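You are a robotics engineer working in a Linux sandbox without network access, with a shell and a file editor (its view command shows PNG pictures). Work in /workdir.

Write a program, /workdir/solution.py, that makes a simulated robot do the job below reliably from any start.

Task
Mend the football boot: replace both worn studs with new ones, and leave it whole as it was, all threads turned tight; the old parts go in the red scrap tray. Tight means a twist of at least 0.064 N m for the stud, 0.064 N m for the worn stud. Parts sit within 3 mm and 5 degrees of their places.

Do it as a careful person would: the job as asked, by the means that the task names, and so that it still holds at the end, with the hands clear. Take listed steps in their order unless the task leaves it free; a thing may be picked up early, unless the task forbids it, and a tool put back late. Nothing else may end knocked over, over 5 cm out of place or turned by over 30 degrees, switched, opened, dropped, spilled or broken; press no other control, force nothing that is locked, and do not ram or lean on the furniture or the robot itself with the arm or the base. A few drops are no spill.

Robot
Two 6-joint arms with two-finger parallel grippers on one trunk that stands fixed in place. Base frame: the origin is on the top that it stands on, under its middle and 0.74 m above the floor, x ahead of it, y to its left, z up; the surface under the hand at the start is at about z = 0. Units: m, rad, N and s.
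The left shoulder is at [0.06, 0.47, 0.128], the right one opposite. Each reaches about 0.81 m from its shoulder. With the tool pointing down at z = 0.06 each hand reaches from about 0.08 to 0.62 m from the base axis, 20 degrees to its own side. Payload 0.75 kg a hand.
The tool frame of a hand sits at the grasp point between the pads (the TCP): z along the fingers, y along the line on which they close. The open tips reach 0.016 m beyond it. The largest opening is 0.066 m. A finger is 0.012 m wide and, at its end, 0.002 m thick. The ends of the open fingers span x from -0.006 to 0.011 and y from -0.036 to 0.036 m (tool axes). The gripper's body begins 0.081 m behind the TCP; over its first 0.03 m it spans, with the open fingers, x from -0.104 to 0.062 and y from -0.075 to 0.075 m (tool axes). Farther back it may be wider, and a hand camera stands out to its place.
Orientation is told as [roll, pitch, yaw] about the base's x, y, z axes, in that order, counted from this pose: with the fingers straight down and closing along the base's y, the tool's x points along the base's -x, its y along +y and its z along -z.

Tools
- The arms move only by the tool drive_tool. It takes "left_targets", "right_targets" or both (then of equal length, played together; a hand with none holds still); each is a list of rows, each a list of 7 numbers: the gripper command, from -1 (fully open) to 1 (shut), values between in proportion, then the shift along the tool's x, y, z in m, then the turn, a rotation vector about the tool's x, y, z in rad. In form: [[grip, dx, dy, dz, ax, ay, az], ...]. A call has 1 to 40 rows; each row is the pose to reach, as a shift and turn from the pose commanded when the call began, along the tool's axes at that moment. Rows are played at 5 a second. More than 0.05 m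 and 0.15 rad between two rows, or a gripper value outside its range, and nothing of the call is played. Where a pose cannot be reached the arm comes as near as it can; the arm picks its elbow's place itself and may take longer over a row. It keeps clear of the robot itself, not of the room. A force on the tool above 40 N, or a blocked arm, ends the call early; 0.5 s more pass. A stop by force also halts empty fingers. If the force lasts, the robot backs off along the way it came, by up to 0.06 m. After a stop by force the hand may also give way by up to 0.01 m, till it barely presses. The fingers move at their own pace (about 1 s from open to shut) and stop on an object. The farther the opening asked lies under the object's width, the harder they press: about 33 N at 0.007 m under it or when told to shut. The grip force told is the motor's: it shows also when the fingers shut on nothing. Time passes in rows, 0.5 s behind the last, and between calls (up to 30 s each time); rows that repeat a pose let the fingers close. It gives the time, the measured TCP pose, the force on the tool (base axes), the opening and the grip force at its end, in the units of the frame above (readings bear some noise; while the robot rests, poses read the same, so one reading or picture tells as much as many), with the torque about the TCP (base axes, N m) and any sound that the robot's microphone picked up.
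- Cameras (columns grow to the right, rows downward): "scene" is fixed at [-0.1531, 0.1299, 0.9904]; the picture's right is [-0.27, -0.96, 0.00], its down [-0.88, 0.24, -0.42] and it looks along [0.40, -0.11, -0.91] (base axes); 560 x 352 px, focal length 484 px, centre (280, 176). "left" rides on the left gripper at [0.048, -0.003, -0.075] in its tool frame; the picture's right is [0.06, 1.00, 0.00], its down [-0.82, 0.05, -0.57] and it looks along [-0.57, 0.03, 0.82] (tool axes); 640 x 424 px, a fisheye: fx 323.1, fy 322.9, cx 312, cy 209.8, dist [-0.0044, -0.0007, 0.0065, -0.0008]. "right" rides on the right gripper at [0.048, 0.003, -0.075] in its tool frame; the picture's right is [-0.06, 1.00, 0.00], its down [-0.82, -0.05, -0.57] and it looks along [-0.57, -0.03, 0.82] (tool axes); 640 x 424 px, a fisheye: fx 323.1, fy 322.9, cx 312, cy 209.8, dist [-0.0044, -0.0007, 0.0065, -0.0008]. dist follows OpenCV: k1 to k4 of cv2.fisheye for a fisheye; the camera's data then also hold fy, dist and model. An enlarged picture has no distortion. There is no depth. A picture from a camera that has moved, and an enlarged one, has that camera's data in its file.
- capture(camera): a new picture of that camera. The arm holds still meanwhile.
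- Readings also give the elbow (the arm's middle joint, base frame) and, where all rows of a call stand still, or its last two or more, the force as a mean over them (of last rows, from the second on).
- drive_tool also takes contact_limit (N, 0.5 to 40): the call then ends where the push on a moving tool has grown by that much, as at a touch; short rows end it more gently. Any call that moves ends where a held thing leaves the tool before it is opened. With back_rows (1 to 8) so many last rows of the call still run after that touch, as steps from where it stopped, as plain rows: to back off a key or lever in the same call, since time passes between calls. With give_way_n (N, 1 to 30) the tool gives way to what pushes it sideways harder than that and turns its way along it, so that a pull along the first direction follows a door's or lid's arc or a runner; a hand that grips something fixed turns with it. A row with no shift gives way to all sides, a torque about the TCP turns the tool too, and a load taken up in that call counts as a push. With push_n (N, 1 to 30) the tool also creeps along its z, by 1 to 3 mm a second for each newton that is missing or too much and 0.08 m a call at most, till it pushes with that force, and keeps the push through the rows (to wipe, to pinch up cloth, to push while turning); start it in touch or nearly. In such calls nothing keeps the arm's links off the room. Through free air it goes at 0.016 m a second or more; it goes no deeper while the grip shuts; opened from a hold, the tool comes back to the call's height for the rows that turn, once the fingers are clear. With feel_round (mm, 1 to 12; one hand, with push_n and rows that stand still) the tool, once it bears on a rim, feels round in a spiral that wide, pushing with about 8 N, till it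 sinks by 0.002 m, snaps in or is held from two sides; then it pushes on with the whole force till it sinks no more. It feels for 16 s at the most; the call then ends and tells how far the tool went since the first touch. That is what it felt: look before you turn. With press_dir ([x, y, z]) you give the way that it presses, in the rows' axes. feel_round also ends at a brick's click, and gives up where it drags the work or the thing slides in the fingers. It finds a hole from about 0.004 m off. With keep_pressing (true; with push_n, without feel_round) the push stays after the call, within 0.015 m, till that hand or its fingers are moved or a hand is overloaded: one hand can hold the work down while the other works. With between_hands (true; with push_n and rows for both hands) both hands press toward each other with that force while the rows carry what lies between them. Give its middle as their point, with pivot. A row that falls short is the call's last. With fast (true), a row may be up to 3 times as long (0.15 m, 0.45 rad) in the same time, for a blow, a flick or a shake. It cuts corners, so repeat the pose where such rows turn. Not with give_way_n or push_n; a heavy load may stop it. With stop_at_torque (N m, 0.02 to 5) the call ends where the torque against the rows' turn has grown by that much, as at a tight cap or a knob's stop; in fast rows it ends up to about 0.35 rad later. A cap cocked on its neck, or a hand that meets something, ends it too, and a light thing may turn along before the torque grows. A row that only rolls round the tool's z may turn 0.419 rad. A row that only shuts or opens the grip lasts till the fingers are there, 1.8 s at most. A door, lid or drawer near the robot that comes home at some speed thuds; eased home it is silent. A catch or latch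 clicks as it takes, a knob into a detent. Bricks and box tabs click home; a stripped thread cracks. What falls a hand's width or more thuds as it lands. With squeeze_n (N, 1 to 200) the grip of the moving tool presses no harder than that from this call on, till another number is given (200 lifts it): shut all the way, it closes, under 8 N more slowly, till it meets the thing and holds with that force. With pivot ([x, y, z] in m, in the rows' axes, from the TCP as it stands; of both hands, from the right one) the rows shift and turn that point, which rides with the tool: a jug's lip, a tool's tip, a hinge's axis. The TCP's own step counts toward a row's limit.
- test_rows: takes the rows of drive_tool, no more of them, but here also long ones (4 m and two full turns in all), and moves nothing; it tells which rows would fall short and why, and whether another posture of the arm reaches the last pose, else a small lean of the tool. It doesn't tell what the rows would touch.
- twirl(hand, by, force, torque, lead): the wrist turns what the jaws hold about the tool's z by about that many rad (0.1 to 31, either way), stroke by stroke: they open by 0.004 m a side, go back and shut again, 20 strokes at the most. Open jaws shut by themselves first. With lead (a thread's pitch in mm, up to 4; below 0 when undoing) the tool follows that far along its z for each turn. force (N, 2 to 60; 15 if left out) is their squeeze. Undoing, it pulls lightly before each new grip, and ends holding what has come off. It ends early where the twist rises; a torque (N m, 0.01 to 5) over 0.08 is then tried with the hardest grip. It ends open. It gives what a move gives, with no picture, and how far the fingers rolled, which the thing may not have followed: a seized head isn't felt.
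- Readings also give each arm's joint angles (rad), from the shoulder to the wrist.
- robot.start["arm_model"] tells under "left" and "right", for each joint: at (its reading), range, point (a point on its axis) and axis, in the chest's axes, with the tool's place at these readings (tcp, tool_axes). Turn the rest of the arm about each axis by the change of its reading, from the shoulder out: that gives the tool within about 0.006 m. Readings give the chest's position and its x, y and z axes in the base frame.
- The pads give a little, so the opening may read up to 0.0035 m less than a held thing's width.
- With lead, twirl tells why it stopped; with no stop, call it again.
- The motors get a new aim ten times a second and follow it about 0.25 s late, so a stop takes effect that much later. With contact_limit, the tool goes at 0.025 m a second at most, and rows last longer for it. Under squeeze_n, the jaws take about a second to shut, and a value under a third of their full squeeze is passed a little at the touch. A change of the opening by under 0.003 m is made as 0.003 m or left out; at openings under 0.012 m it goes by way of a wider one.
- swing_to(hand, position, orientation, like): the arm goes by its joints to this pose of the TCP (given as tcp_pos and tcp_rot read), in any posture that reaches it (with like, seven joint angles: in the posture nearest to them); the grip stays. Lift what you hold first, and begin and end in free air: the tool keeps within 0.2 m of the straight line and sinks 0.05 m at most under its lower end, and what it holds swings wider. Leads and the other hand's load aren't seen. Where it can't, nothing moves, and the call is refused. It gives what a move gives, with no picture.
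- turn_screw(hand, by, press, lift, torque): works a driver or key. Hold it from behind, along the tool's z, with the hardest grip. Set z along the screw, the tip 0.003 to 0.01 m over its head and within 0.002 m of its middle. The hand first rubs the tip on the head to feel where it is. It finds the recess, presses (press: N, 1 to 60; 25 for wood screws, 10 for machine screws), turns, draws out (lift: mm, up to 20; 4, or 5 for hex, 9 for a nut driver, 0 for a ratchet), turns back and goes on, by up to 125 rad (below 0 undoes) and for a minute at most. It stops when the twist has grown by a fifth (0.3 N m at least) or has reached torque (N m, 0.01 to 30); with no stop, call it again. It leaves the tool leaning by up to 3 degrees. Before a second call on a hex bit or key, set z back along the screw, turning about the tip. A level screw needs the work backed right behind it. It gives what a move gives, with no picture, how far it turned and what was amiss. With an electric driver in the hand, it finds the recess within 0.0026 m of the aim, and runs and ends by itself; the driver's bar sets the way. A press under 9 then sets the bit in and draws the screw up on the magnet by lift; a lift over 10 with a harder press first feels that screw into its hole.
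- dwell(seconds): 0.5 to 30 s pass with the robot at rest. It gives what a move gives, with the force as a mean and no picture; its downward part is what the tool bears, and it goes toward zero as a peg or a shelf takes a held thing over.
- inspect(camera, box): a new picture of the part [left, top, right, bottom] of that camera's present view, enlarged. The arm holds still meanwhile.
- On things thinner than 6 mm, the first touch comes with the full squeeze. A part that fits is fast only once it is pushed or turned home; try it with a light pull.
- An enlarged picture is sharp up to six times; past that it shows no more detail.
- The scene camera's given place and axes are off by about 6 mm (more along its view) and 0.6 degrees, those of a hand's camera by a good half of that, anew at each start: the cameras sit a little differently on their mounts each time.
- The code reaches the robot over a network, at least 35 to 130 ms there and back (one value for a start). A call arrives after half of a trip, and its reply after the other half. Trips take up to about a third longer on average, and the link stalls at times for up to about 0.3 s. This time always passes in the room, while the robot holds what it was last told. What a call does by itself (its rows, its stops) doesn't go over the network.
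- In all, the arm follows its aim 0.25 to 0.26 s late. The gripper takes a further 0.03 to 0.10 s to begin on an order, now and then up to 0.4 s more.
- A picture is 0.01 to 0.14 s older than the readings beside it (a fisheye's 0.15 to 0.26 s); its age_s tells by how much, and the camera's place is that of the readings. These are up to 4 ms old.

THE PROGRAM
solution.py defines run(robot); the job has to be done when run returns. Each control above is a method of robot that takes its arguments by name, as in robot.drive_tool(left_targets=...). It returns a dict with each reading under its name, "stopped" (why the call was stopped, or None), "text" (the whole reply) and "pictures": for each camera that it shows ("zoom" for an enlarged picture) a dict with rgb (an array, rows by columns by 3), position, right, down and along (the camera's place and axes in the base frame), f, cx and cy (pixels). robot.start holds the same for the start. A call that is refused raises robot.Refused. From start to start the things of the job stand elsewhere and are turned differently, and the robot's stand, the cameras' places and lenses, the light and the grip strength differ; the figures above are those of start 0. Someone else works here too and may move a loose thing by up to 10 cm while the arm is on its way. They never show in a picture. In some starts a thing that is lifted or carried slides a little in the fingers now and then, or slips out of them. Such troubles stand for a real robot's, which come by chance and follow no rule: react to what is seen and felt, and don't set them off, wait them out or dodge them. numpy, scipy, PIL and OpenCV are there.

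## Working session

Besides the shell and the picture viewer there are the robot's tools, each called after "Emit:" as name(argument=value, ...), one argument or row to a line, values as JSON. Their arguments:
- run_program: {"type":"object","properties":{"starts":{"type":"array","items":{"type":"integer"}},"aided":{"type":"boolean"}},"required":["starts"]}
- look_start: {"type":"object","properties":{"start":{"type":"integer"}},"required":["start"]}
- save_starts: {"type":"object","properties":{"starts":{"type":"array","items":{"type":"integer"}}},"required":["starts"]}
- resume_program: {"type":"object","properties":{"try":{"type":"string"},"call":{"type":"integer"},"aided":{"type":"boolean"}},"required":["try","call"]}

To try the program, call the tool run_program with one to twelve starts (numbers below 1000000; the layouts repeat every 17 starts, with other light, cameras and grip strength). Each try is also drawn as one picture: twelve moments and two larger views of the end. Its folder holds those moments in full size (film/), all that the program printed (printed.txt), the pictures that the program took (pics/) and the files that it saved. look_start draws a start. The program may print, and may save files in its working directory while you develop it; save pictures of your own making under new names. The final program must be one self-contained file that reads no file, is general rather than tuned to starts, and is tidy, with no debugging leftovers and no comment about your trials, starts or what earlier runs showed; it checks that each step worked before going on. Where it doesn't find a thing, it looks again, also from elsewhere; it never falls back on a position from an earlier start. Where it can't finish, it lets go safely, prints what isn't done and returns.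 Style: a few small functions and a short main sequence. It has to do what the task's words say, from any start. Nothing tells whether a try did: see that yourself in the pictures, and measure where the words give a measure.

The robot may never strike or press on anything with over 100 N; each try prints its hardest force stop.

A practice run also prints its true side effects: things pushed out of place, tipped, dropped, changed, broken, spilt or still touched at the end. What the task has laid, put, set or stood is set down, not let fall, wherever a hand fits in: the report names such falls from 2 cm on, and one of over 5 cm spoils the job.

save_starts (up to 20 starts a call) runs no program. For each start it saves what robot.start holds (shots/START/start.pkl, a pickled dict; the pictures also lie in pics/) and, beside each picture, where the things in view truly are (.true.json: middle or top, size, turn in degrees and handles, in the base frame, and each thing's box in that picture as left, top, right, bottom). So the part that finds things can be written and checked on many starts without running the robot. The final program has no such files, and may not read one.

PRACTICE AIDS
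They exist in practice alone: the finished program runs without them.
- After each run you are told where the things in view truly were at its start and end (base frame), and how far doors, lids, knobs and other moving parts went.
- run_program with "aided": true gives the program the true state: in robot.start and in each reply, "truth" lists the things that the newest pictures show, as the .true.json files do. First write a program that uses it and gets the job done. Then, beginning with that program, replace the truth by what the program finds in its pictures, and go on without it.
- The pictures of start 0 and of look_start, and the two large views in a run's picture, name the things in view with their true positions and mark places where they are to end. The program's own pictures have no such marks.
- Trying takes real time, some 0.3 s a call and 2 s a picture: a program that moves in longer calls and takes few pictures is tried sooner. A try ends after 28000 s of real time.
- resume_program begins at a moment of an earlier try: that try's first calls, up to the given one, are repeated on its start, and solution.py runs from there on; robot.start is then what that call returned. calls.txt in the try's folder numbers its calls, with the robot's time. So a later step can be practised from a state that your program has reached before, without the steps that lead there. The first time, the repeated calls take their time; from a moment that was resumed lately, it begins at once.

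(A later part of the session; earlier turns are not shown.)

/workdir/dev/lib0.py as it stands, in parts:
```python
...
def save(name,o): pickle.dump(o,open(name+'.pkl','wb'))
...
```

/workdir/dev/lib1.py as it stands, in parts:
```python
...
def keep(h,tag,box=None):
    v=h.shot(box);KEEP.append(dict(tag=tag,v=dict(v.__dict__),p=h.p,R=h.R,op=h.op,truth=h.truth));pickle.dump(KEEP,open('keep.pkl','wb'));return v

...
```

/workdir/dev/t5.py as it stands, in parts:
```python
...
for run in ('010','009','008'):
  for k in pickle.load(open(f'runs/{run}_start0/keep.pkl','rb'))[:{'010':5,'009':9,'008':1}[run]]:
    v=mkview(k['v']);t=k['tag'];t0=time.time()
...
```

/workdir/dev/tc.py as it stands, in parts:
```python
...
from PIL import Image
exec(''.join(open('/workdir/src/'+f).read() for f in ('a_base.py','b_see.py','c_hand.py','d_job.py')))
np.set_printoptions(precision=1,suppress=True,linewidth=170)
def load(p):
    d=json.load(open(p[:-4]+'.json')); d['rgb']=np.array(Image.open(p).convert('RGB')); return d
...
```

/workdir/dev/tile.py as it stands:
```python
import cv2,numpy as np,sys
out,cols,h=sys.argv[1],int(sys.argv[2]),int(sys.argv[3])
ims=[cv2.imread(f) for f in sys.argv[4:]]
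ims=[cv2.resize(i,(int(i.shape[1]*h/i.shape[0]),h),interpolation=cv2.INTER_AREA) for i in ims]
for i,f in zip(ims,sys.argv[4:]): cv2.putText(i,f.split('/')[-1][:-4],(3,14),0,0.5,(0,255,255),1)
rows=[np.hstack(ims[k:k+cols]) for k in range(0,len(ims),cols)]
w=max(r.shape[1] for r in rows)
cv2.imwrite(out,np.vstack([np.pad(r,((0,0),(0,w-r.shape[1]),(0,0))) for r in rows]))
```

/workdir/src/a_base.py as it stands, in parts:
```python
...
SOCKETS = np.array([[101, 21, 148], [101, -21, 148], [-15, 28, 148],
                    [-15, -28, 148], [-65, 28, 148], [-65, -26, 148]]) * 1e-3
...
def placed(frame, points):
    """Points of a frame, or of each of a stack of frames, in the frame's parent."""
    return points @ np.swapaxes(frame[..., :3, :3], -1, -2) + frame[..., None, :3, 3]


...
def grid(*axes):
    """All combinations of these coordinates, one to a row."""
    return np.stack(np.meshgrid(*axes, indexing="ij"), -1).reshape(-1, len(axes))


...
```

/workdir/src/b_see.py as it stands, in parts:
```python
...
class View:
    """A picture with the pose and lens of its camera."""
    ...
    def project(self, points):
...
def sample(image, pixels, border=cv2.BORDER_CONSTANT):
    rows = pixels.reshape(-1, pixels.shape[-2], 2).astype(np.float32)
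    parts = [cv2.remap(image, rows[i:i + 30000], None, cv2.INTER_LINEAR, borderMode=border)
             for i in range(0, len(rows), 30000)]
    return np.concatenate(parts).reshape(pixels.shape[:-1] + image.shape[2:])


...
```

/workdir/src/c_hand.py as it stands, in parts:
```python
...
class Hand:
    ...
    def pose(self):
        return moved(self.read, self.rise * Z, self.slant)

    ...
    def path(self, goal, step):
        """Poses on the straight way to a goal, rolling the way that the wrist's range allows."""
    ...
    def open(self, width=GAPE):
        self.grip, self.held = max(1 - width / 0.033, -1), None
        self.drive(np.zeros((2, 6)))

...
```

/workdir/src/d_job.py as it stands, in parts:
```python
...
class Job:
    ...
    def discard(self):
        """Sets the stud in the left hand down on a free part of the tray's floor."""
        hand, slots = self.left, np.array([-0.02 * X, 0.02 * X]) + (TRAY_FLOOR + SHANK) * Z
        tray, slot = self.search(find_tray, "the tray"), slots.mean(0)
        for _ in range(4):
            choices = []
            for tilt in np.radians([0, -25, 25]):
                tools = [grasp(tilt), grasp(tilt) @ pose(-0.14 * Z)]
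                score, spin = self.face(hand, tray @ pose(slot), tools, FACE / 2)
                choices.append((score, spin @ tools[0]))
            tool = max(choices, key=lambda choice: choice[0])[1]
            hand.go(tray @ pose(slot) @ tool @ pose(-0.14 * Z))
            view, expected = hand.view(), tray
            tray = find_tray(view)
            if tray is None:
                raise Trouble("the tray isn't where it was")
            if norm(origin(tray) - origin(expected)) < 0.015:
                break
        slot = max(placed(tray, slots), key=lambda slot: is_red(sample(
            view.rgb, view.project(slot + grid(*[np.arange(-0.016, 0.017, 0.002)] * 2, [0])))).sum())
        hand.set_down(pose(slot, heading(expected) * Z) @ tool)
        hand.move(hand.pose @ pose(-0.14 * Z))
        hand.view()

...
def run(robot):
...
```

Emit:
run_program(
  starts=[0,1,2,4,5,6,7,8,11,16],
  aided=true,
)

```text
start 0: the program ran to its end; ended at 142 s after 118 calls; force stops 0; side effects: none; picture: runs/017_start0/film.png
truly, at the start (base frame, m): football boot middle [0.199, -0.017, 0.074], turned -52.0 degrees; stud middle [0.292, -0.234, 0.037], turned -74.0 degrees; stud middle [0.277, -0.083, 0.154], turned -52.0 degrees; stud middle [0.167, -0.022, 0.154], turned -52.0 degrees; stud middle [0.305, -0.282, 0.037], turned -74.0 degrees; stud middle [0.138, 0.019, 0.154], turned -52.0 degrees; stud middle [0.181, 0.052, 0.154], turned -52.0 degrees; worn stud middle [0.244, -0.109, 0.152], turned -52.0 degrees; worn stud middle [0.212, 0.013, 0.152], turned -52.0 degrees; red scrap tray top [0.323, 0.265, 0.004], turned -69.0 degrees; stud block middle [0.298, -0.258, 0.015], turned -74.0 degrees; red scrap tray middle [0.323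, 0.265, 0.013], turned -69.0 degrees
truly, at the end (base frame, m): football boot middle [0.199, -0.017, 0.074], turned -52.0 degrees; stud middle [0.343, -0.352, -0.007], turned -30.0 degrees; stud middle [0.277, -0.083, 0.154], turned -52.0 degrees; stud middle [0.167, -0.022, 0.154], turned -52.0 degrees; stud middle [0.353, -0.323, 0.012], turned -123.0 degrees; stud middle [0.138, 0.019, 0.154], turned -52.0 degrees; stud middle [0.181, 0.052, 0.154], turned -52.0 degrees; worn stud middle [0.244, -0.109, 0.152], turned -52.0 degrees; worn stud middle [0.212, 0.013, 0.152], turned -52.0 degrees; red scrap tray top [0.323, 0.265, 0.004], turned -69.0 degrees; stud block middle [0.295, -0.259, 0.015], turned -74.0 degrees; red scrap tray middle [0.323, 0.265, 0.013], turned -69.0 degrees
drop 0.04 (array([ 221., -368.,   -7.]), 1) (array([ 210., -375.,   -7.]), 1)
drop 0.12 (array([ 353., -323.,   12.]), 0) (array([ 353., -323.,   12.]), 0)
real 298 s

start 1: the program ran to its end; ended at 111 s after 89 calls; force stops 0; side effects: none; picture: runs/017_start1/film.png
truly, at the start (base frame, m): football boot middle [0.239, 0.048, 0.074], turned -77.0 degrees; stud middle [0.172, -0.201, 0.037], turned -124.0 degrees; stud middle [0.282, -0.046, 0.154], turned -77.0 degrees; stud middle [0.209, 0.056, 0.154], turned -77.0 degrees; stud middle [0.145, -0.243, 0.037], turned -124.0 degrees; stud middle [0.2, 0.106, 0.154], turned -77.0 degrees; stud middle [0.252, 0.118, 0.154], turned -77.0 degrees; worn stud middle [0.241, -0.055, 0.152], turned -77.0 degrees; worn stud middle [0.263, 0.069, 0.152], turned -77.0 degrees; red scrap tray top [0.151, 0.268, 0.004], turned -89.0 degrees; stud block middle [0.159, -0.222, 0.015], turned -124.0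 degrees; red scrap tray middle [0.151, 0.268, 0.013], turned -89.0 degrees
truly, at the end (base frame, m): football boot middle [0.239, 0.048, 0.074], turned -77.0 degrees; stud middle [0.372, -0.299, -0.007], turned 176.0 degrees; stud middle [0.282, -0.046, 0.154], turned -77.0 degrees; stud middle [0.209, 0.056, 0.154], turned -77.0 degrees; stud middle [0.174, -0.309, -0.007], turned -179.0 degrees; stud middle [0.2, 0.106, 0.154], turned -77.0 degrees; stud middle [0.252, 0.118, 0.154], turned -77.0 degrees; worn stud middle [0.241, -0.055, 0.152], turned -77.0 degrees; worn stud middle [0.263, 0.069, 0.152], turned -77.0 degrees; red scrap tray top [0.151, 0.268, 0.004], turned -89.0 degrees; red scrap tray middle [0.151, 0.268, 0.013], turned -89.0 degrees; stud block middle [0.157, -0.226, 0.015], turned -124.0 degrees
drop 0.08 (array([ 223., -365.,   -7.]), 1) (array([ 210., -361.,   -7.]), 1)
drop 0.16 (array([ 382., -321.,   -7.]), 1) (array([ 374., -304.,   -7.]), 2)
real 235 s

start 2: the program ran to its end; ended at 144 s after 120 calls; force stops 0; side effects: none; picture: runs/017_start2/film.png
truly, at the start (base frame, m): football boot middle [0.206, -0.001, 0.074], turned -61.0 degrees; stud middle [0.244, -0.238, 0.037], turned -91.0 degrees; stud middle [0.273, -0.079, 0.154], turned -61.0 degrees; stud middle [0.174, -0.002, 0.154], turned -61.0 degrees; stud middle [0.244, -0.288, 0.037], turned -91.0 degrees; stud middle [0.151, 0.043, 0.154], turned -61.0 degrees; stud middle [0.198, 0.069, 0.154], turned -61.0 degrees; worn stud middle [0.237, -0.1, 0.152], turned -61.0 degrees; worn stud middle [0.223, 0.026, 0.152], turned -61.0 degrees; red scrap tray top [0.253, 0.235, 0.004], turned -100.0 degrees; stud block middle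 [0.244, -0.263, 0.015], turned -91.0 degrees; red scrap tray middle [0.253, 0.235, 0.013], turned -100.0 degrees
truly, at the end (base frame, m): football boot middle [0.206, -0.001, 0.074], turned -61.0 degrees; stud middle [0.325, -0.413, -0.007], turned -107.0 degrees; stud middle [0.273, -0.079, 0.154], turned -61.0 degrees; stud middle [0.174, -0.002, 0.154], turned -61.0 degrees; stud middle [0.236, -0.398, 0.008], turned 82.0 degrees; stud middle [0.151, 0.043, 0.154], turned -61.0 degrees; stud middle [0.198, 0.069, 0.154], turned -61.0 degrees; worn stud middle [0.237, -0.1, 0.152], turned -61.0 degrees; worn stud middle [0.223, 0.026, 0.152], turned -61.0 degrees; red scrap tray top [0.253, 0.235, 0.004], turned -100.0 degrees; stud block middle [0.244, -0.264, 0.015], turned -91.0 degrees; red scrap tray middle [0.253, 0.235, 0.013], turned -100.0 degrees
drop 0.12 (array([ 236., -398.,    8.]), 105) (array([ 236., -398.,    8.]), 105)
drop 0.16 (array([ 335., -400.,   -7.]), 1) (array([ 328., -410.,   -7.]), 1)
real 228 s

start 4: the program ran to its end; ended at 145 s after 111 calls; force stops 1, the hardest at 59 N; side effects: none; picture: runs/017_start4/film.png
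truly, at the start (base frame, m): football boot middle [0.189, -0.016, 0.074], turned -127.0 degrees; stud middle [0.097, -0.222, 0.037], turned -98.0 degrees; stud middle [0.146, -0.109, 0.154], turned -127.0 degrees; stud middle [0.176, 0.013, 0.154], turned -127.0 degrees; stud middle [0.09, -0.272, 0.037], turned -98.0 degrees; stud middle [0.207, 0.052, 0.154], turned -127.0 degrees; stud middle [0.251, 0.02, 0.154], turned -127.0 degrees; worn stud middle [0.112, -0.084, 0.152], turned -127.0 degrees; worn stud middle [0.221, -0.02, 0.152], turned -127.0 degrees; red scrap tray top [0.107, 0.267, 0.004], turned -71.0 degrees; stud block middle [0.093, -0.247, 0.015], turned -98.0 degrees; red scrap tray middle [0.107, 0.267, 0.013], turned -71.0 degrees
truly, at the end (base frame, m): football boot middle [0.189, -0.016, 0.074], turned -127.0 degrees; stud middle [0.371, -0.326, 0.012], turned -120.0 degrees; stud middle [0.146, -0.109, 0.154], turned -127.0 degrees; stud middle [0.176, 0.013, 0.154], turned -127.0 degrees; stud middle [0.216, -0.282, -0.007], turned 166.0 degrees; stud middle [0.207, 0.052, 0.154], turned -127.0 degrees; stud middle [0.251, 0.02, 0.154], turned -127.0 degrees; worn stud middle [0.112, -0.084, 0.152], turned -127.0 degrees; worn stud middle [0.221, -0.02, 0.152], turned -127.0 degrees; red scrap tray top [0.107, 0.267, 0.004], turned -71.0 degrees; red scrap tray middle [0.107, 0.267, 0.013], turned -71.0 degrees; stud block middle [0.092, -0.252, 0.015], turned -98.0 degrees
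drop 0.08 (array([ 240., -366.,   -7.]), 1) (array([ 232., -360.,   -7.]), 3)
drop 0.16 (array([ 371., -326.,   12.]), 0) (array([ 371., -326.,   12.]), 0)
real 285 s

start 5: the program ran to its end; ended at 149 s after 129 calls; force stops 0; side effects: none; picture: runs/017_start5/film.png
truly, at the start (base frame, m): football boot middle [0.216, -0.001, 0.074], turned -116.0 degrees; stud middle [0.333, -0.236, 0.037], turned -84.0 degrees; stud middle [0.191, -0.101, 0.154], turned -116.0 degrees; stud middle [0.197, 0.024, 0.154], turned -116.0 degrees; stud middle [0.338, -0.285, 0.037], turned -84.0 degrees; stud middle [0.221, 0.068, 0.154], turned -116.0 degrees; stud middle [0.269, 0.045, 0.154], turned -116.0 degrees; worn stud middle [0.153, -0.083, 0.152], turned -116.0 degrees; worn stud middle [0.247, 0.0, 0.152], turned -116.0 degrees; red scrap tray top [0.298, 0.235, 0.004], turned -62.0 degrees; red scrap tray middle [0.298, 0.235, 0.013], turned -62.0 degrees; stud block middle [0.336, -0.26, 0.015], turned -84.0 degrees
truly, at the end (base frame, m): football boot middle [0.216, -0.001, 0.074], turned -116.0 degrees; stud middle [0.225, -0.367, 0.008], turned -140.0 degrees; stud middle [0.191, -0.101, 0.154], turned -116.0 degrees; stud middle [0.197, 0.024, 0.154], turned -116.0 degrees; stud middle [0.411, -0.313, 0.008], turned -52.0 degrees; stud middle [0.221, 0.068, 0.154], turned -116.0 degrees; stud middle [0.269, 0.045, 0.154], turned -116.0 degrees; worn stud middle [0.153, -0.083, 0.152], turned -116.0 degrees; worn stud middle [0.247, 0.0, 0.152], turned -116.0 degrees; red scrap tray top [0.298, 0.235, 0.004], turned -62.0 degrees; stud block middle [0.333, -0.264, 0.015], turned -83.0 degrees; red scrap tray middle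 [0.298, 0.235, 0.013], turned -62.0 degrees
drop 0.12 (array([ 225., -367.,    8.]), 105) (array([ 225., -367.,    8.]), 105)
drop 0.16 (array([ 411., -313.,    8.]), 105) (array([ 411., -313.,    8.]), 105)
real 213 s

start 6: the program ran to its end; ended at 154 s after 126 calls; force stops 0; side effects: none; picture: runs/017_start6/film.png
truly, at the start (base frame, m): football boot middle [0.194, -0.007, 0.074], turned -91.0 degrees; stud middle [0.297, -0.228, 0.037], turned -65.0 degrees; stud middle [0.213, -0.109, 0.154], turned -91.0 degrees; stud middle [0.167, 0.008, 0.154], turned -91.0 degrees; stud middle [0.319, -0.273, 0.037], turned -65.0 degrees; stud middle [0.17, 0.058, 0.154], turned -91.0 degrees; stud middle [0.224, 0.057, 0.154], turned -91.0 degrees; worn stud middle [0.171, -0.108, 0.152], turned -91.0 degrees; worn stud middle [0.223, 0.007, 0.152], turned -91.0 degrees; red scrap tray top [0.302, 0.232, 0.004], turned -71.0 degrees; stud block middle [0.308, -0.251, 0.015], turned -65.0 degrees; red scrap tray middle [0.302, 0.232, 0.013], turned -71.0 degrees
truly, at the end (base frame, m): football boot middle [0.194, -0.007, 0.074], turned -91.0 degrees; stud middle [0.112, -0.336, -0.007], turned -130.0 degrees; stud middle [0.213, -0.109, 0.154], turned -91.0 degrees; stud middle [0.167, 0.008, 0.154], turned -91.0 degrees; stud middle [0.354, -0.331, 0.012], turned -119.0 degrees; stud middle [0.17, 0.058, 0.154], turned -91.0 degrees; stud middle [0.224, 0.057, 0.154], turned -91.0 degrees; worn stud middle [0.171, -0.108, 0.152], turned -91.0 degrees; worn stud middle [0.223, 0.007, 0.152], turned -91.0 degrees; red scrap tray top [0.302, 0.232, 0.004], turned -71.0 degrees; stud block middle [0.305, -0.254, 0.015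], turned -65.0 degrees; red scrap tray middle [0.302, 0.232, 0.013], turned -71.0 degrees
drop 0.04 (array([ 224., -374.,   -7.]), 1) (array([ 213., -382.,   -7.]), 1)
drop 0.12 (array([ 354., -331.,   12.]), 0) (array([ 354., -331.,   12.]), 0)
real 318 s

start 7: the program ran to its end; ended at 145 s after 126 calls; force stops 0; side effects: none; picture: runs/017_start7/film.png
truly, at the start (base frame, m): football boot middle [0.198, 0.079, 0.074], turned -48.0 degrees; stud middle [0.296, -0.151, 0.037], turned -79.0 degrees; stud middle [0.281, 0.018, 0.154], turned -48.0 degrees; stud middle [0.167, 0.071, 0.154], turned -48.0 degrees; stud middle [0.306, -0.2, 0.037], turned -79.0 degrees; stud middle [0.136, 0.11, 0.154], turned -48.0 degrees; stud middle [0.176, 0.146, 0.154], turned -48.0 degrees; worn stud middle [0.25, -0.01, 0.152], turned -48.0 degrees; worn stud middle [0.209, 0.109, 0.152], turned -48.0 degrees; red scrap tray top [0.334, 0.328, 0.004], turned -81.0 degrees; red scrap tray middle [0.334, 0.328, 0.013], turned -81.0 degrees; stud block middle [0.301, -0.175, 0.015], turned -79.0 degrees
truly, at the end (base frame, m): football boot middle [0.198, 0.079, 0.074], turned -48.0 degrees; stud middle [0.362, -0.339, -0.007], turned -126.0 degrees; stud middle [0.281, 0.018, 0.154], turned -48.0 degrees; stud middle [0.167, 0.071, 0.154], turned -48.0 degrees; stud middle [0.257, -0.313, 0.008], turned 136.0 degrees; stud middle [0.136, 0.11, 0.154], turned -48.0 degrees; stud middle [0.176, 0.146, 0.154], turned -48.0 degrees; worn stud middle [0.25, -0.01, 0.152], turned -48.0 degrees; worn stud middle [0.209, 0.109, 0.152], turned -48.0 degrees; red scrap tray top [0.334, 0.328, 0.004], turned -81.0 degrees; red scrap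 tray middle [0.334, 0.328, 0.013], turned -81.0 degrees; stud block middle [0.301, -0.179, 0.015], turned -79.0 degrees
drop 0.04 (array([ 257., -313.,    8.]), 105) (array([ 257., -313.,    8.]), 105)
drop 0.16 (array([ 375., -333.,   -7.]), 1) (array([ 366., -342.,   -7.]), 1)
real 224 s

start 8: the program ran to its end; ended at 41 s after 34 calls; force stops 0; side effects: none; picture: runs/017_start8/film.png
truly, at the start (base frame, m): football boot middle [0.24, 0.055, 0.074], turned -136.0 degrees; stud middle [0.313, -0.195, 0.037], turned -75.0 degrees; stud middle [0.181, -0.03, 0.154], turned -136.0 degrees; stud middle [0.231, 0.085, 0.154], turned -136.0 degrees; stud middle [0.326, -0.244, 0.037], turned -75.0 degrees; stud middle [0.269, 0.118, 0.154], turned -136.0 degrees; stud middle [0.306, 0.079, 0.154], turned -136.0 degrees; worn stud middle [0.152, 0.0, 0.152], turned -136.0 degrees; worn stud middle [0.27, 0.045, 0.152], turned -136.0 degrees; red scrap tray top [0.318, 0.338, 0.004], turned -102.0 degrees; red scrap tray middle [0.318, 0.338, 0.013], turned -102.0 degrees; stud block middle [0.319, -0.22, 0.015], turned -75.0 degrees
truly, at the end (base frame, m): football boot middle [0.24, 0.055, 0.074], turned -136.0 degrees; stud middle [0.22, -0.33, 0.013], turned -128.0 degrees; stud middle [0.181, -0.03, 0.154], turned -136.0 degrees; stud middle [0.231, 0.085, 0.154], turned -136.0 degrees; stud middle [0.324, -0.246, 0.037], turned -73.0 degrees; stud middle [0.269, 0.118, 0.154], turned -136.0 degrees; stud middle [0.306, 0.079, 0.154], turned -136.0 degrees; worn stud middle [0.152, 0.0, 0.152], turned -136.0 degrees; worn stud middle [0.27, 0.045, 0.152], turned -136.0 degrees; red scrap tray top [0.318, 0.338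, 0.004], turned -102.0 degrees; stud block middle [0.316, -0.223, 0.015], turned -73.0 degrees; red scrap tray middle [0.318, 0.338, 0.013], turned -102.0 degrees
tion.py", line 512, in go
    raise Trouble(f"the {self.side} hand was stopped on its way")
<run_path>.Trouble: the right hand was stopped on its way

real 66 s
[41 #34] ?? TROUBLE ('the right hand was stopped on its way',) [('f', ([240.,  55.,  74.]), -136.0, 0), ('w',

start 11: the program ran to its end; ended at 153 s after 111 calls; force stops 0; side effects: none; picture: runs/017_start11/film.png
truly, at the start (base frame, m): football boot middle [0.236, -0.015, 0.074], turned -90.0 degrees; stud middle [0.104, -0.156, 0.037], turned -86.0 degrees; stud middle [0.258, -0.116, 0.154], turned -90.0 degrees; stud middle [0.208, 0.0, 0.154], turned -90.0 degrees; stud middle [0.107, -0.206, 0.037], turned -86.0 degrees; stud middle [0.209, 0.05, 0.154], turned -90.0 degrees; stud middle [0.263, 0.05, 0.154], turned -90.0 degrees; worn stud middle [0.216, -0.116, 0.152], turned -90.0 degrees; worn stud middle [0.264, 0.0, 0.152], turned -90.0 degrees; red scrap tray top [0.1, 0.224, 0.004], turned -92.0 degrees; stud block middle [0.106, -0.181, 0.015], turned -86.0 degrees; red scrap tray middle [0.1, 0.224, 0.013], turned -92.0 degrees
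truly, at the end (base frame, m): football boot middle [0.236, -0.015, 0.074], turned -90.0 degrees; stud middle [0.104, -0.16, 0.037], turned -87.0 degrees; stud middle [0.258, -0.116, 0.154], turned -90.0 degrees; stud middle [0.208, 0.0, 0.154], turned -90.0 degrees; stud middle [0.226, -0.371, 0.008], turned 144.0 degrees; stud middle [0.209, 0.05, 0.154], turned -90.0 degrees; stud middle [0.263, 0.05, 0.154], turned -90.0 degrees; worn stud middle [0.216, -0.116, 0.152], turned -90.0 degrees; worn stud middle [0.264, 0.0, 0.152], turned -90.0 degrees; red scrap tray top [0.1, 0.224, 0.004], turned -92.0 degrees; stud block middle [0.105, -0.185, 0.015], turned -87.0 degrees; red scrap tray middle [0.1, 0.224, 0.013], turned -92.0 degrees
drop 0.04 (array([ 226., -371.,    8.]), 105) (array([ 226., -371.,    8.]), 105)
  File "solution.py", line 825, in fetch
    raise Trouble("the new stud doesn't show clearly")
<run_path>.Trouble: the new stud doesn't show clearly

real 208 s
[93 #73] ?? TROUBLE ("the new stud doesn't show clearly",) [('f', ([236., -15.,  74.]), -90.0, 0), ('w', ([ 21
[118 #89] ?? TROUBLE ("the new stud doesn't show clearly",) [('f', ([236., -15.,  74.]), -90.0, 0), ('w', ([ 2
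[144 #106] ?? TROUBLE ("the new stud doesn't show clearly",) [('f', ([236., -15.,  74.]), -90.0, 0), ('w', ([

start 16: the program ran to its end; ended at 78 s after 64 calls; force stops 0; side effects: none; picture: runs/017_start16/film.png
truly, at the start (base frame, m): football boot middle [0.371, 0.052, 0.074], turned -65.0 degrees; stud middle [0.288, -0.186, 0.037], turned -76.0 degrees; stud middle [0.432, -0.031, 0.154], turned -65.0 degrees; stud middle [0.339, 0.054, 0.154], turned -65.0 degrees; stud middle [0.3, -0.235, 0.037], turned -76.0 degrees; stud middle [0.32, 0.1, 0.154], turned -65.0 degrees; stud middle [0.369, 0.123, 0.154], turned -65.0 degrees; worn stud middle [0.394, -0.048, 0.152], turned -65.0 degrees; worn stud middle [0.39, 0.077, 0.152], turned -65.0 degrees; red scrap tray top [0.315, 0.336, 0.004], turned -110.0 degrees; stud block middle [0.294, -0.211, 0.015], turned -76.0 degrees; red scrap tray middle [0.315, 0.336, 0.013], turned -110.0 degrees
truly, at the end (base frame, m): football boot middle [0.371, 0.052, 0.074], turned -65.0 degrees; stud middle [0.288, -0.186, 0.037], turned -76.0 degrees; stud middle [0.432, -0.031, 0.154], turned -65.0 degrees; stud middle [0.339, 0.054, 0.154], turned -65.0 degrees; stud middle [0.182, -0.359, 0.008], turned 170.0 degrees; stud middle [0.32, 0.1, 0.154], turned -65.0 degrees; stud middle [0.369, 0.123, 0.154], turned -65.0 degrees; worn stud middle [0.394, -0.048, 0.152], turned -65.0 degrees; worn stud middle [0.39, 0.077, 0.152], turned -65.0 degrees; red scrap tray top [0.315, 0.336, 0.004], turned -110.0 degrees; stud block middle [0.294, -0.21, 0.015], turned -76.0 degrees; red scrap tray middle [0.315, 0.336, 0.013], turned -110.0 degrees
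drop 0.08 (array([ 182., -359.,    8.]), 105) (array([ 182., -359.,    8.]), 105)
tion.py", line 512, in go
    raise Trouble(f"the {self.side} hand was stopped on its way")
<run_path>.Trouble: the right hand was stopped on its way

real 111 s
[78 #64] ?? TROUBLE ('the right hand was stopped on its way',) [('f', ([371.,  52.,  74.]), -65.0, 0), ('w', (
```

```bash
cd /workdir
for s in 8 16 4; do echo == $s; grep -B3 -A1 '!!' runs/017_start$s/log.txt | cut -c1-330; done; echo; grep -h '!!' runs/017_start*/log.txt | cut -c1-200; echo; awk -F'[][ ]' '$2>70 && $2<95' runs/017_start11/log.txt | cut -c1-220; grep -h "mount" runs/017_start*/log.txt | tr '\n' ' '
```

```text
== 8
[34 #30]    settle 2 its err [-0.1 -0.5  0. ] [-0.   0.  -0.1] F[0.3, 1.2, 0.4] slack102.6
[36 #31]    shut 12.2 [-0.1, -1.0, 5.1]
[37 #32] == done fetch [('f', ([240.,  55.,  74.]), -136.0, 0), ('w', ([152.,   0., 152.]), -136.0, 0), ('w', ([270.,  45., 152.]), -136.0, 0), ('s', ([ 316., -223.,   15.]), -73.0, 0), ('r', ([318., 338.,  13.]), -102.0, 0)]
[41 #34]    !! drive_tool stopped in row 8 (right hand): the held thing left the tool; the commanded pose is now the measured one ['heard: thud', 'stopped in row 8 (right hand): the held thing left the tool; the commanded pose is now the measured one']
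[41 #34] ?? TROUBLE ('the right hand was stopped on its way',) [('f', ([240.,  55.,  74.]), -136.0, 0), ('w', ([152.,   0., 152.]), -136.0, 0), ('w', ([270.,  45., 152.]), -136.0, 0), ('s', ([ 316., -223.,   15.]), -73.0, 0), ('r', ([318., 338.,  13.]), -102.0, 0)]
== 16
[45 #41]    settle 9 its err [0.2 0.2 0.3] [ 0.3 -0.1  0.2] F[-0.6, -0.8, 0.3] slack22.7
[47 #42]    shut 12.1 [-0.4, -0.5, -0.2]
[49 #43] == done fetch [('f', ([371.,  52.,  74.]), -65.0, 0), ('w', ([394., -48., 152.]), -65.0, 0), ('w', ([390.,  77., 152.]), -65.0, 0), ('s', ([ 294., -210.,   15.]), -76.0, 0), ('r', ([315., 336.,  13.]), -110.0, 0)]
[78 #64]    !! drive_tool None ["right hand out of reach, approached as far as the arm can: row 3 (row 3: the arm would meet the robot's body; short by 0.015 m and 0.0 rad)"]
[78 #64] ?? TROUBLE ('the right hand was stopped on its way',) [('f', ([371.,  52.,  74.]), -65.0, 0), ('w', ([394., -48., 152.]), -65.0, 0), ('w', ([390.,  77., 152.]), -65.0, 0), ('s', ([ 294., -210.,   15.]), -76.0, 0), ('r', ([315., 336.,  13.]), -110.0, 0)]
== 4
[100 #77]    settle 1 its err [-0.1  0.1 -0.1] [ 0.1  0.1 -0.1] F[-0.5, 0.5, 1.0] slack81.0
[102 #78]    shut 12.0 [-0.5, 0.3, 5.1]
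[104 #79] == done fetch [('f', ([189., -16.,  74.]), -127.0, 0), ('w', ([112., -84., 152.]), -127.0, 0), ('w', ([221., -20., 152.]), -127.0, 0), ('s', ([  92., -252.,   15.]), -98.0, 0), ('r', ([107., 267.,  13.]), -71.0, 0)]
[111 #83]    !! drive_tool stopped in row 3 (right hand): the force on the tool passed its limit at 59 N (the readings are from after the stop); the commanded pose is now the measured one ['heard: thud']

[109 #89]    !! drive_tool None ['heard: thud']
[95 #77]    !! drive_tool None ['heard: thud']
[78 #64]    !! drive_tool None ["right hand out of reach, approached as far as the arm can: row 3 (row 3: the arm would meet the robot's body; short by 0.015 m and 0.0 rad)"]
[51 #44]    !! drive_tool None ['heard: thud']
[127 #108]    !! drive_tool None ['heard: thud']
[111 #83]    !! drive_tool stopped in row 3 (right hand): the force on the tool passed its limit at 59 N (the readings are from after the stop); the commanded pose is now the measured one ['heard: thu
[41 #35]    !! drive_tool None ['heard: thud']
[117 #101]    !! drive_tool None ['heard: thud']
[119 #97]    !! drive_tool None ['heard: thud']
[128 #114]    !! drive_tool None ['heard: thud']
[41 #34]    !! drive_tool stopped in row 8 (right hand): the held thing left the tool; the commanded pose is now the measured one ['heard: thud', 'stopped in row 8 (right hand): the held thing left th

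[76 #61] == begin fetch
[81 #64]    find_block [ 103.2 -174.7    0. ] ax[0. 0.] yaw93.0
[81 #64]    spares [([ 100.6, -154. ])]
[89 #69]    find_block [ 103. -168.    0.] ax[0. 0.] yaw90.0
[89 #69]    spares [([ 103., -132.])]
[92 #71]    settle 2 its err [ 0.5 -0.4 -0.1] [ 0.1 -0.1 -0.1] F[0.1, -2.0, -0.6] slack50.6
[93 #73]    stud fit failed, share 0.07
[93 #73] ?? TROUBLE ("the new stud doesn't show clearly",) [('f', ([236., -15.,  74.]), -90.0, 0), ('w', ([ 216., -116.,  152.]), -90.0, 0), ('w', ([264.,   0., 152.]), -90.0, 0), ('s', ([ 105., -185.,   15.]), -87.0, 0)
[5 #5] right mount True [ 4.2 -0.7 -2. ] [5 #5] right mount True [-2.5 -1.7  2.8] [4 #5] right mount True [-4.4 -1.3  7.5] [5 #5] right mount True [ 2.3 -1.2  0.2] [5 #5] right mount True [ 2.  -0.1 -2.5] [4 #5] right mount True [-4.1  0.8  0.2] [4 #5] right mount True [ 0.8 -1.1 -4.3] [5 #5] right mount True [-3.4  0.6  4.3] [4 #5] right mount True [-3.1  4.   7.6] [5 #5] right mount True [ 1.1  2.9 -0.3] 
```

```bash
cd /workdir; cat > dev/keep.py <<'E'
import sys,pickle,json,glob,re
from PIL import Image
exec(''.join(open('/workdir/src/'+f).read() for f in sorted(__import__('os').listdir('/workdir/src')) if re.match('[a-y]_.*py',f)))
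np.set_printoptions(precision=1,suppress=True,linewidth=170)
def keeps(run,tags=None):
    """yields (record, View, path) for the kept pictures of a run"""
    import os
    d=f'/workdir/runs/{run}'; ks=pickle.load(open(d+'/keep.pkl','rb'))
    pics=sorted(p for p in glob.glob(d+'/pics/*.png') if not os.path.basename(p).startswith('000'))
    pics.sort(key=lambda p:int(os.path.basename(p).split('_')[0]))
    calls=[l.split() for l in open(d+'/calls.txt')]
    shots=[int(c[0]) for c in calls if c[3] in('capture','inspect')]
    assert len(shots)==len(pics),(len(shots),len(pics))
    for k in ks:
        if tags and k['tag'] not in tags: continue
        if k['pic'] not in shots: continue
        p=pics[shots.index(k['pic'])]
        v=View.__new__(View); v.rgb=np.float32(Image.open(p).convert('RGB')); v.pose,v.focal,v.centre,v.dist=k['pose'],k['focal'],k['centre'],k['dist']
        yield k,v,p
E
python3 - <<'E'
exec(open('/workdir/dev/keep.py').read())
import subprocess
fs=[p for k,v,p in keeps('017_start11',['find_block'])][1:4:2]
print(fs)
st=[]
for r in (0,2,5,7,11):
    for k,v,p in keeps(f'017_start{r}',['strayz']): st.append(p); 
subprocess.run(['python3','dev/tile.py','dev/t.png','2','424',*fs])
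subprocess.run(['python3','dev/tile.py','dev/t2.png','6','260',*st[:18]])
E
```

```text
['/workdir/runs/017_start11/pics/016_right.png', '/workdir/runs/017_start11/pics/081_right.png']
```

View /workdir/dev/t.png

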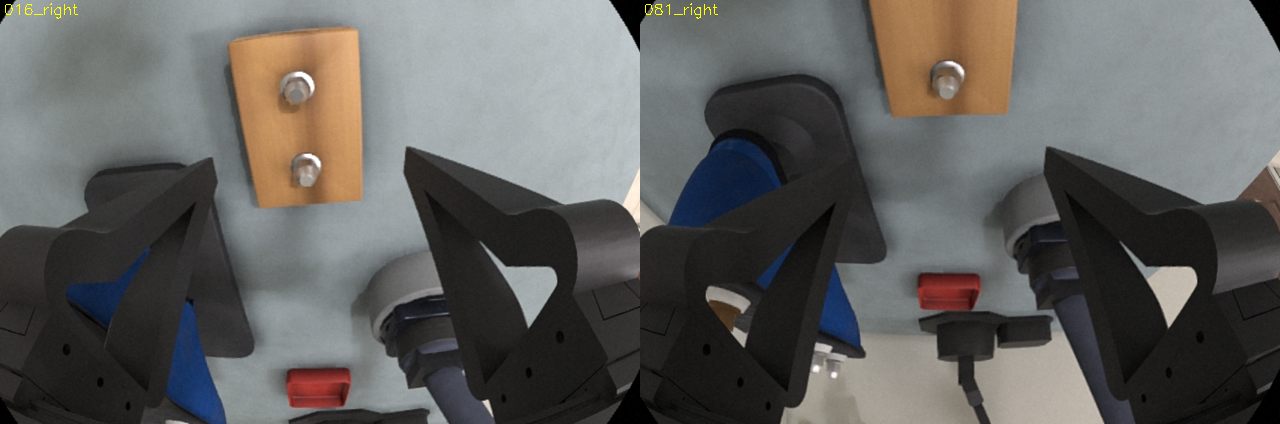

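View /workdir/dev/t2.png

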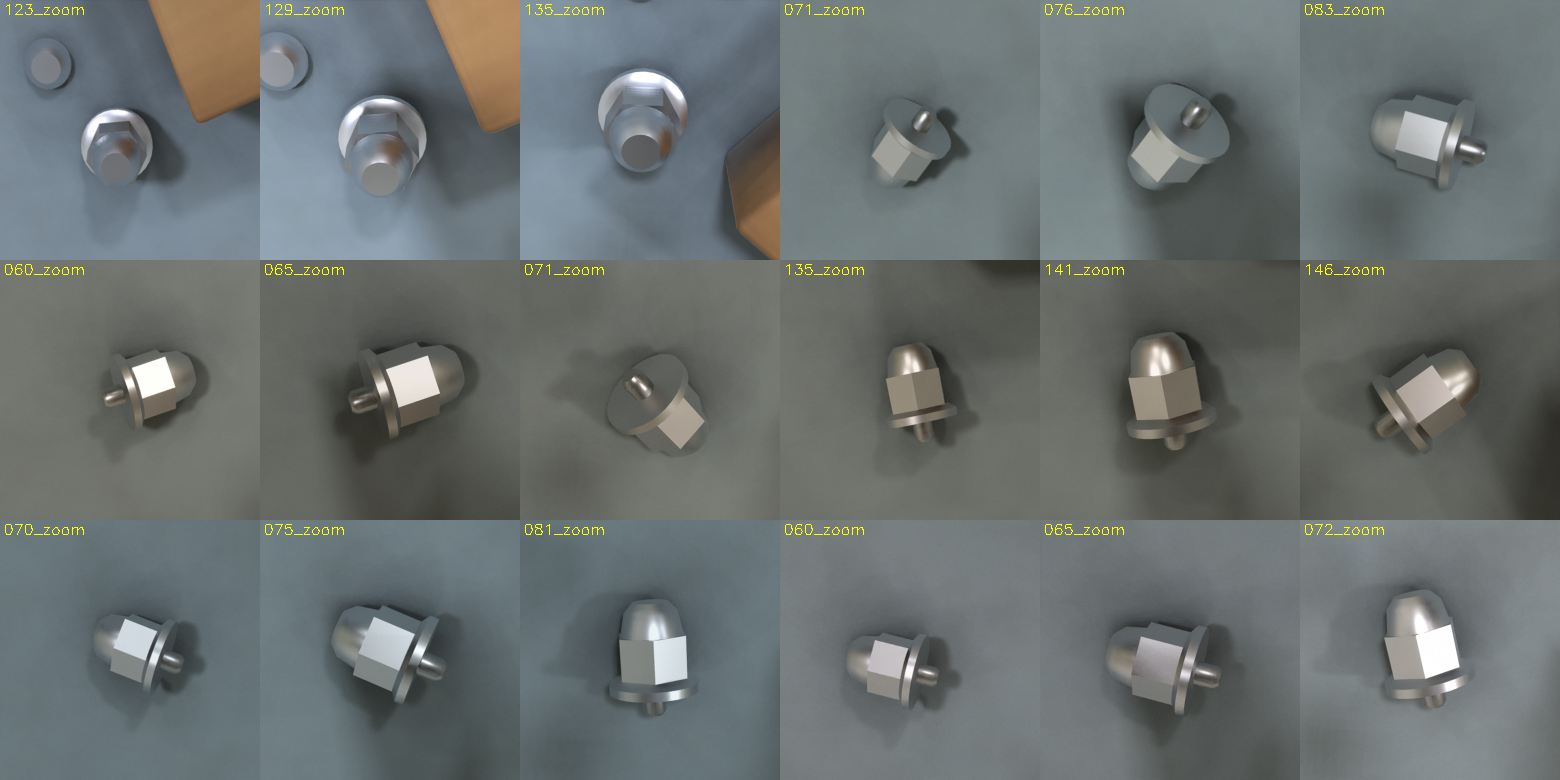

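```bash
cd /workdir
python3 - <<'E'
exec(open('/workdir/dev/keep.py').read())
tiles=[]
for run in ('016_start3','016_start9'):
    ks=list(keeps(run,['boot']))
    for k,v,p in ks:
        if k['firm']!=10: continue
        row=[]
        for i in (0,1,2):
            g=grid(np.linspace(-.016,.016,80),np.linspace(-.016,.016,80),[0]).reshape(80,80,3)
            row.append(sample(v.rgb,v.project(placed(k['out']@pose(SOCKETS[i]),g))))
        tiles.append(np.vstack(row))
Image.fromarray(np.uint8(np.hstack(tiles))).resize((len(tiles)*110,330)).save('dev/t.png')
E
```

```text
(no output)
```

View /workdir/dev/t.png

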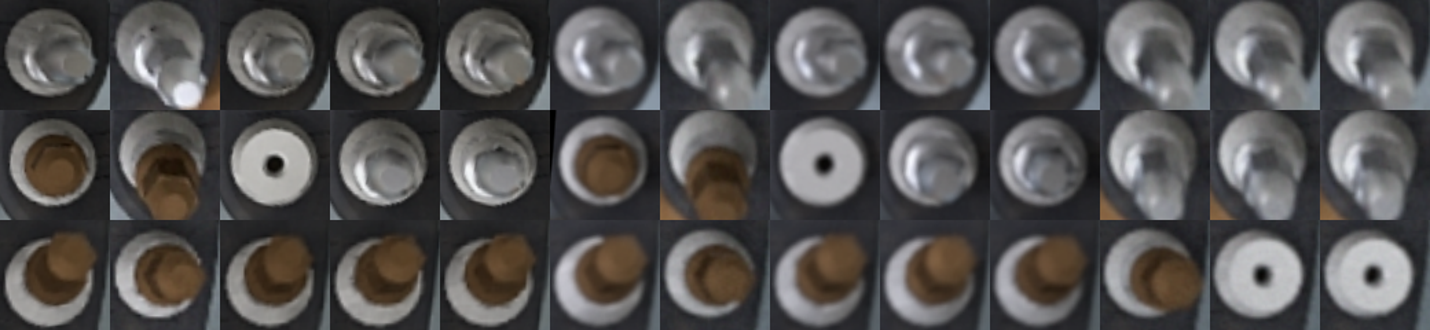

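```bash
cd /workdir; python3 - <<'E'
exec(open('/workdir/dev/keep.py').read())
import subprocess,os
fs=[]
for run in ('016_start3','016_start9'):
    ks=[p for k,v,p in keeps(run,['find_tray'])]
    allp=sorted(glob.glob(f'/workdir/runs/{run}/pics/*left.png'))
    last=[p for p in ks if 'left' in p][-1]
    fs+=[last,allp[allp.index(last)+1]]
print(fs)
subprocess.run(['python3','dev/tile.py','dev/t.png','2','424',*fs])
E
```

```text
['/workdir/runs/016_start3/pics/327_left.png', '/workdir/runs/016_start3/pics/335_left.png', '/workdir/runs/016_start9/pics/300_left.png', '/workdir/runs/016_start9/pics/310_left.png']
```

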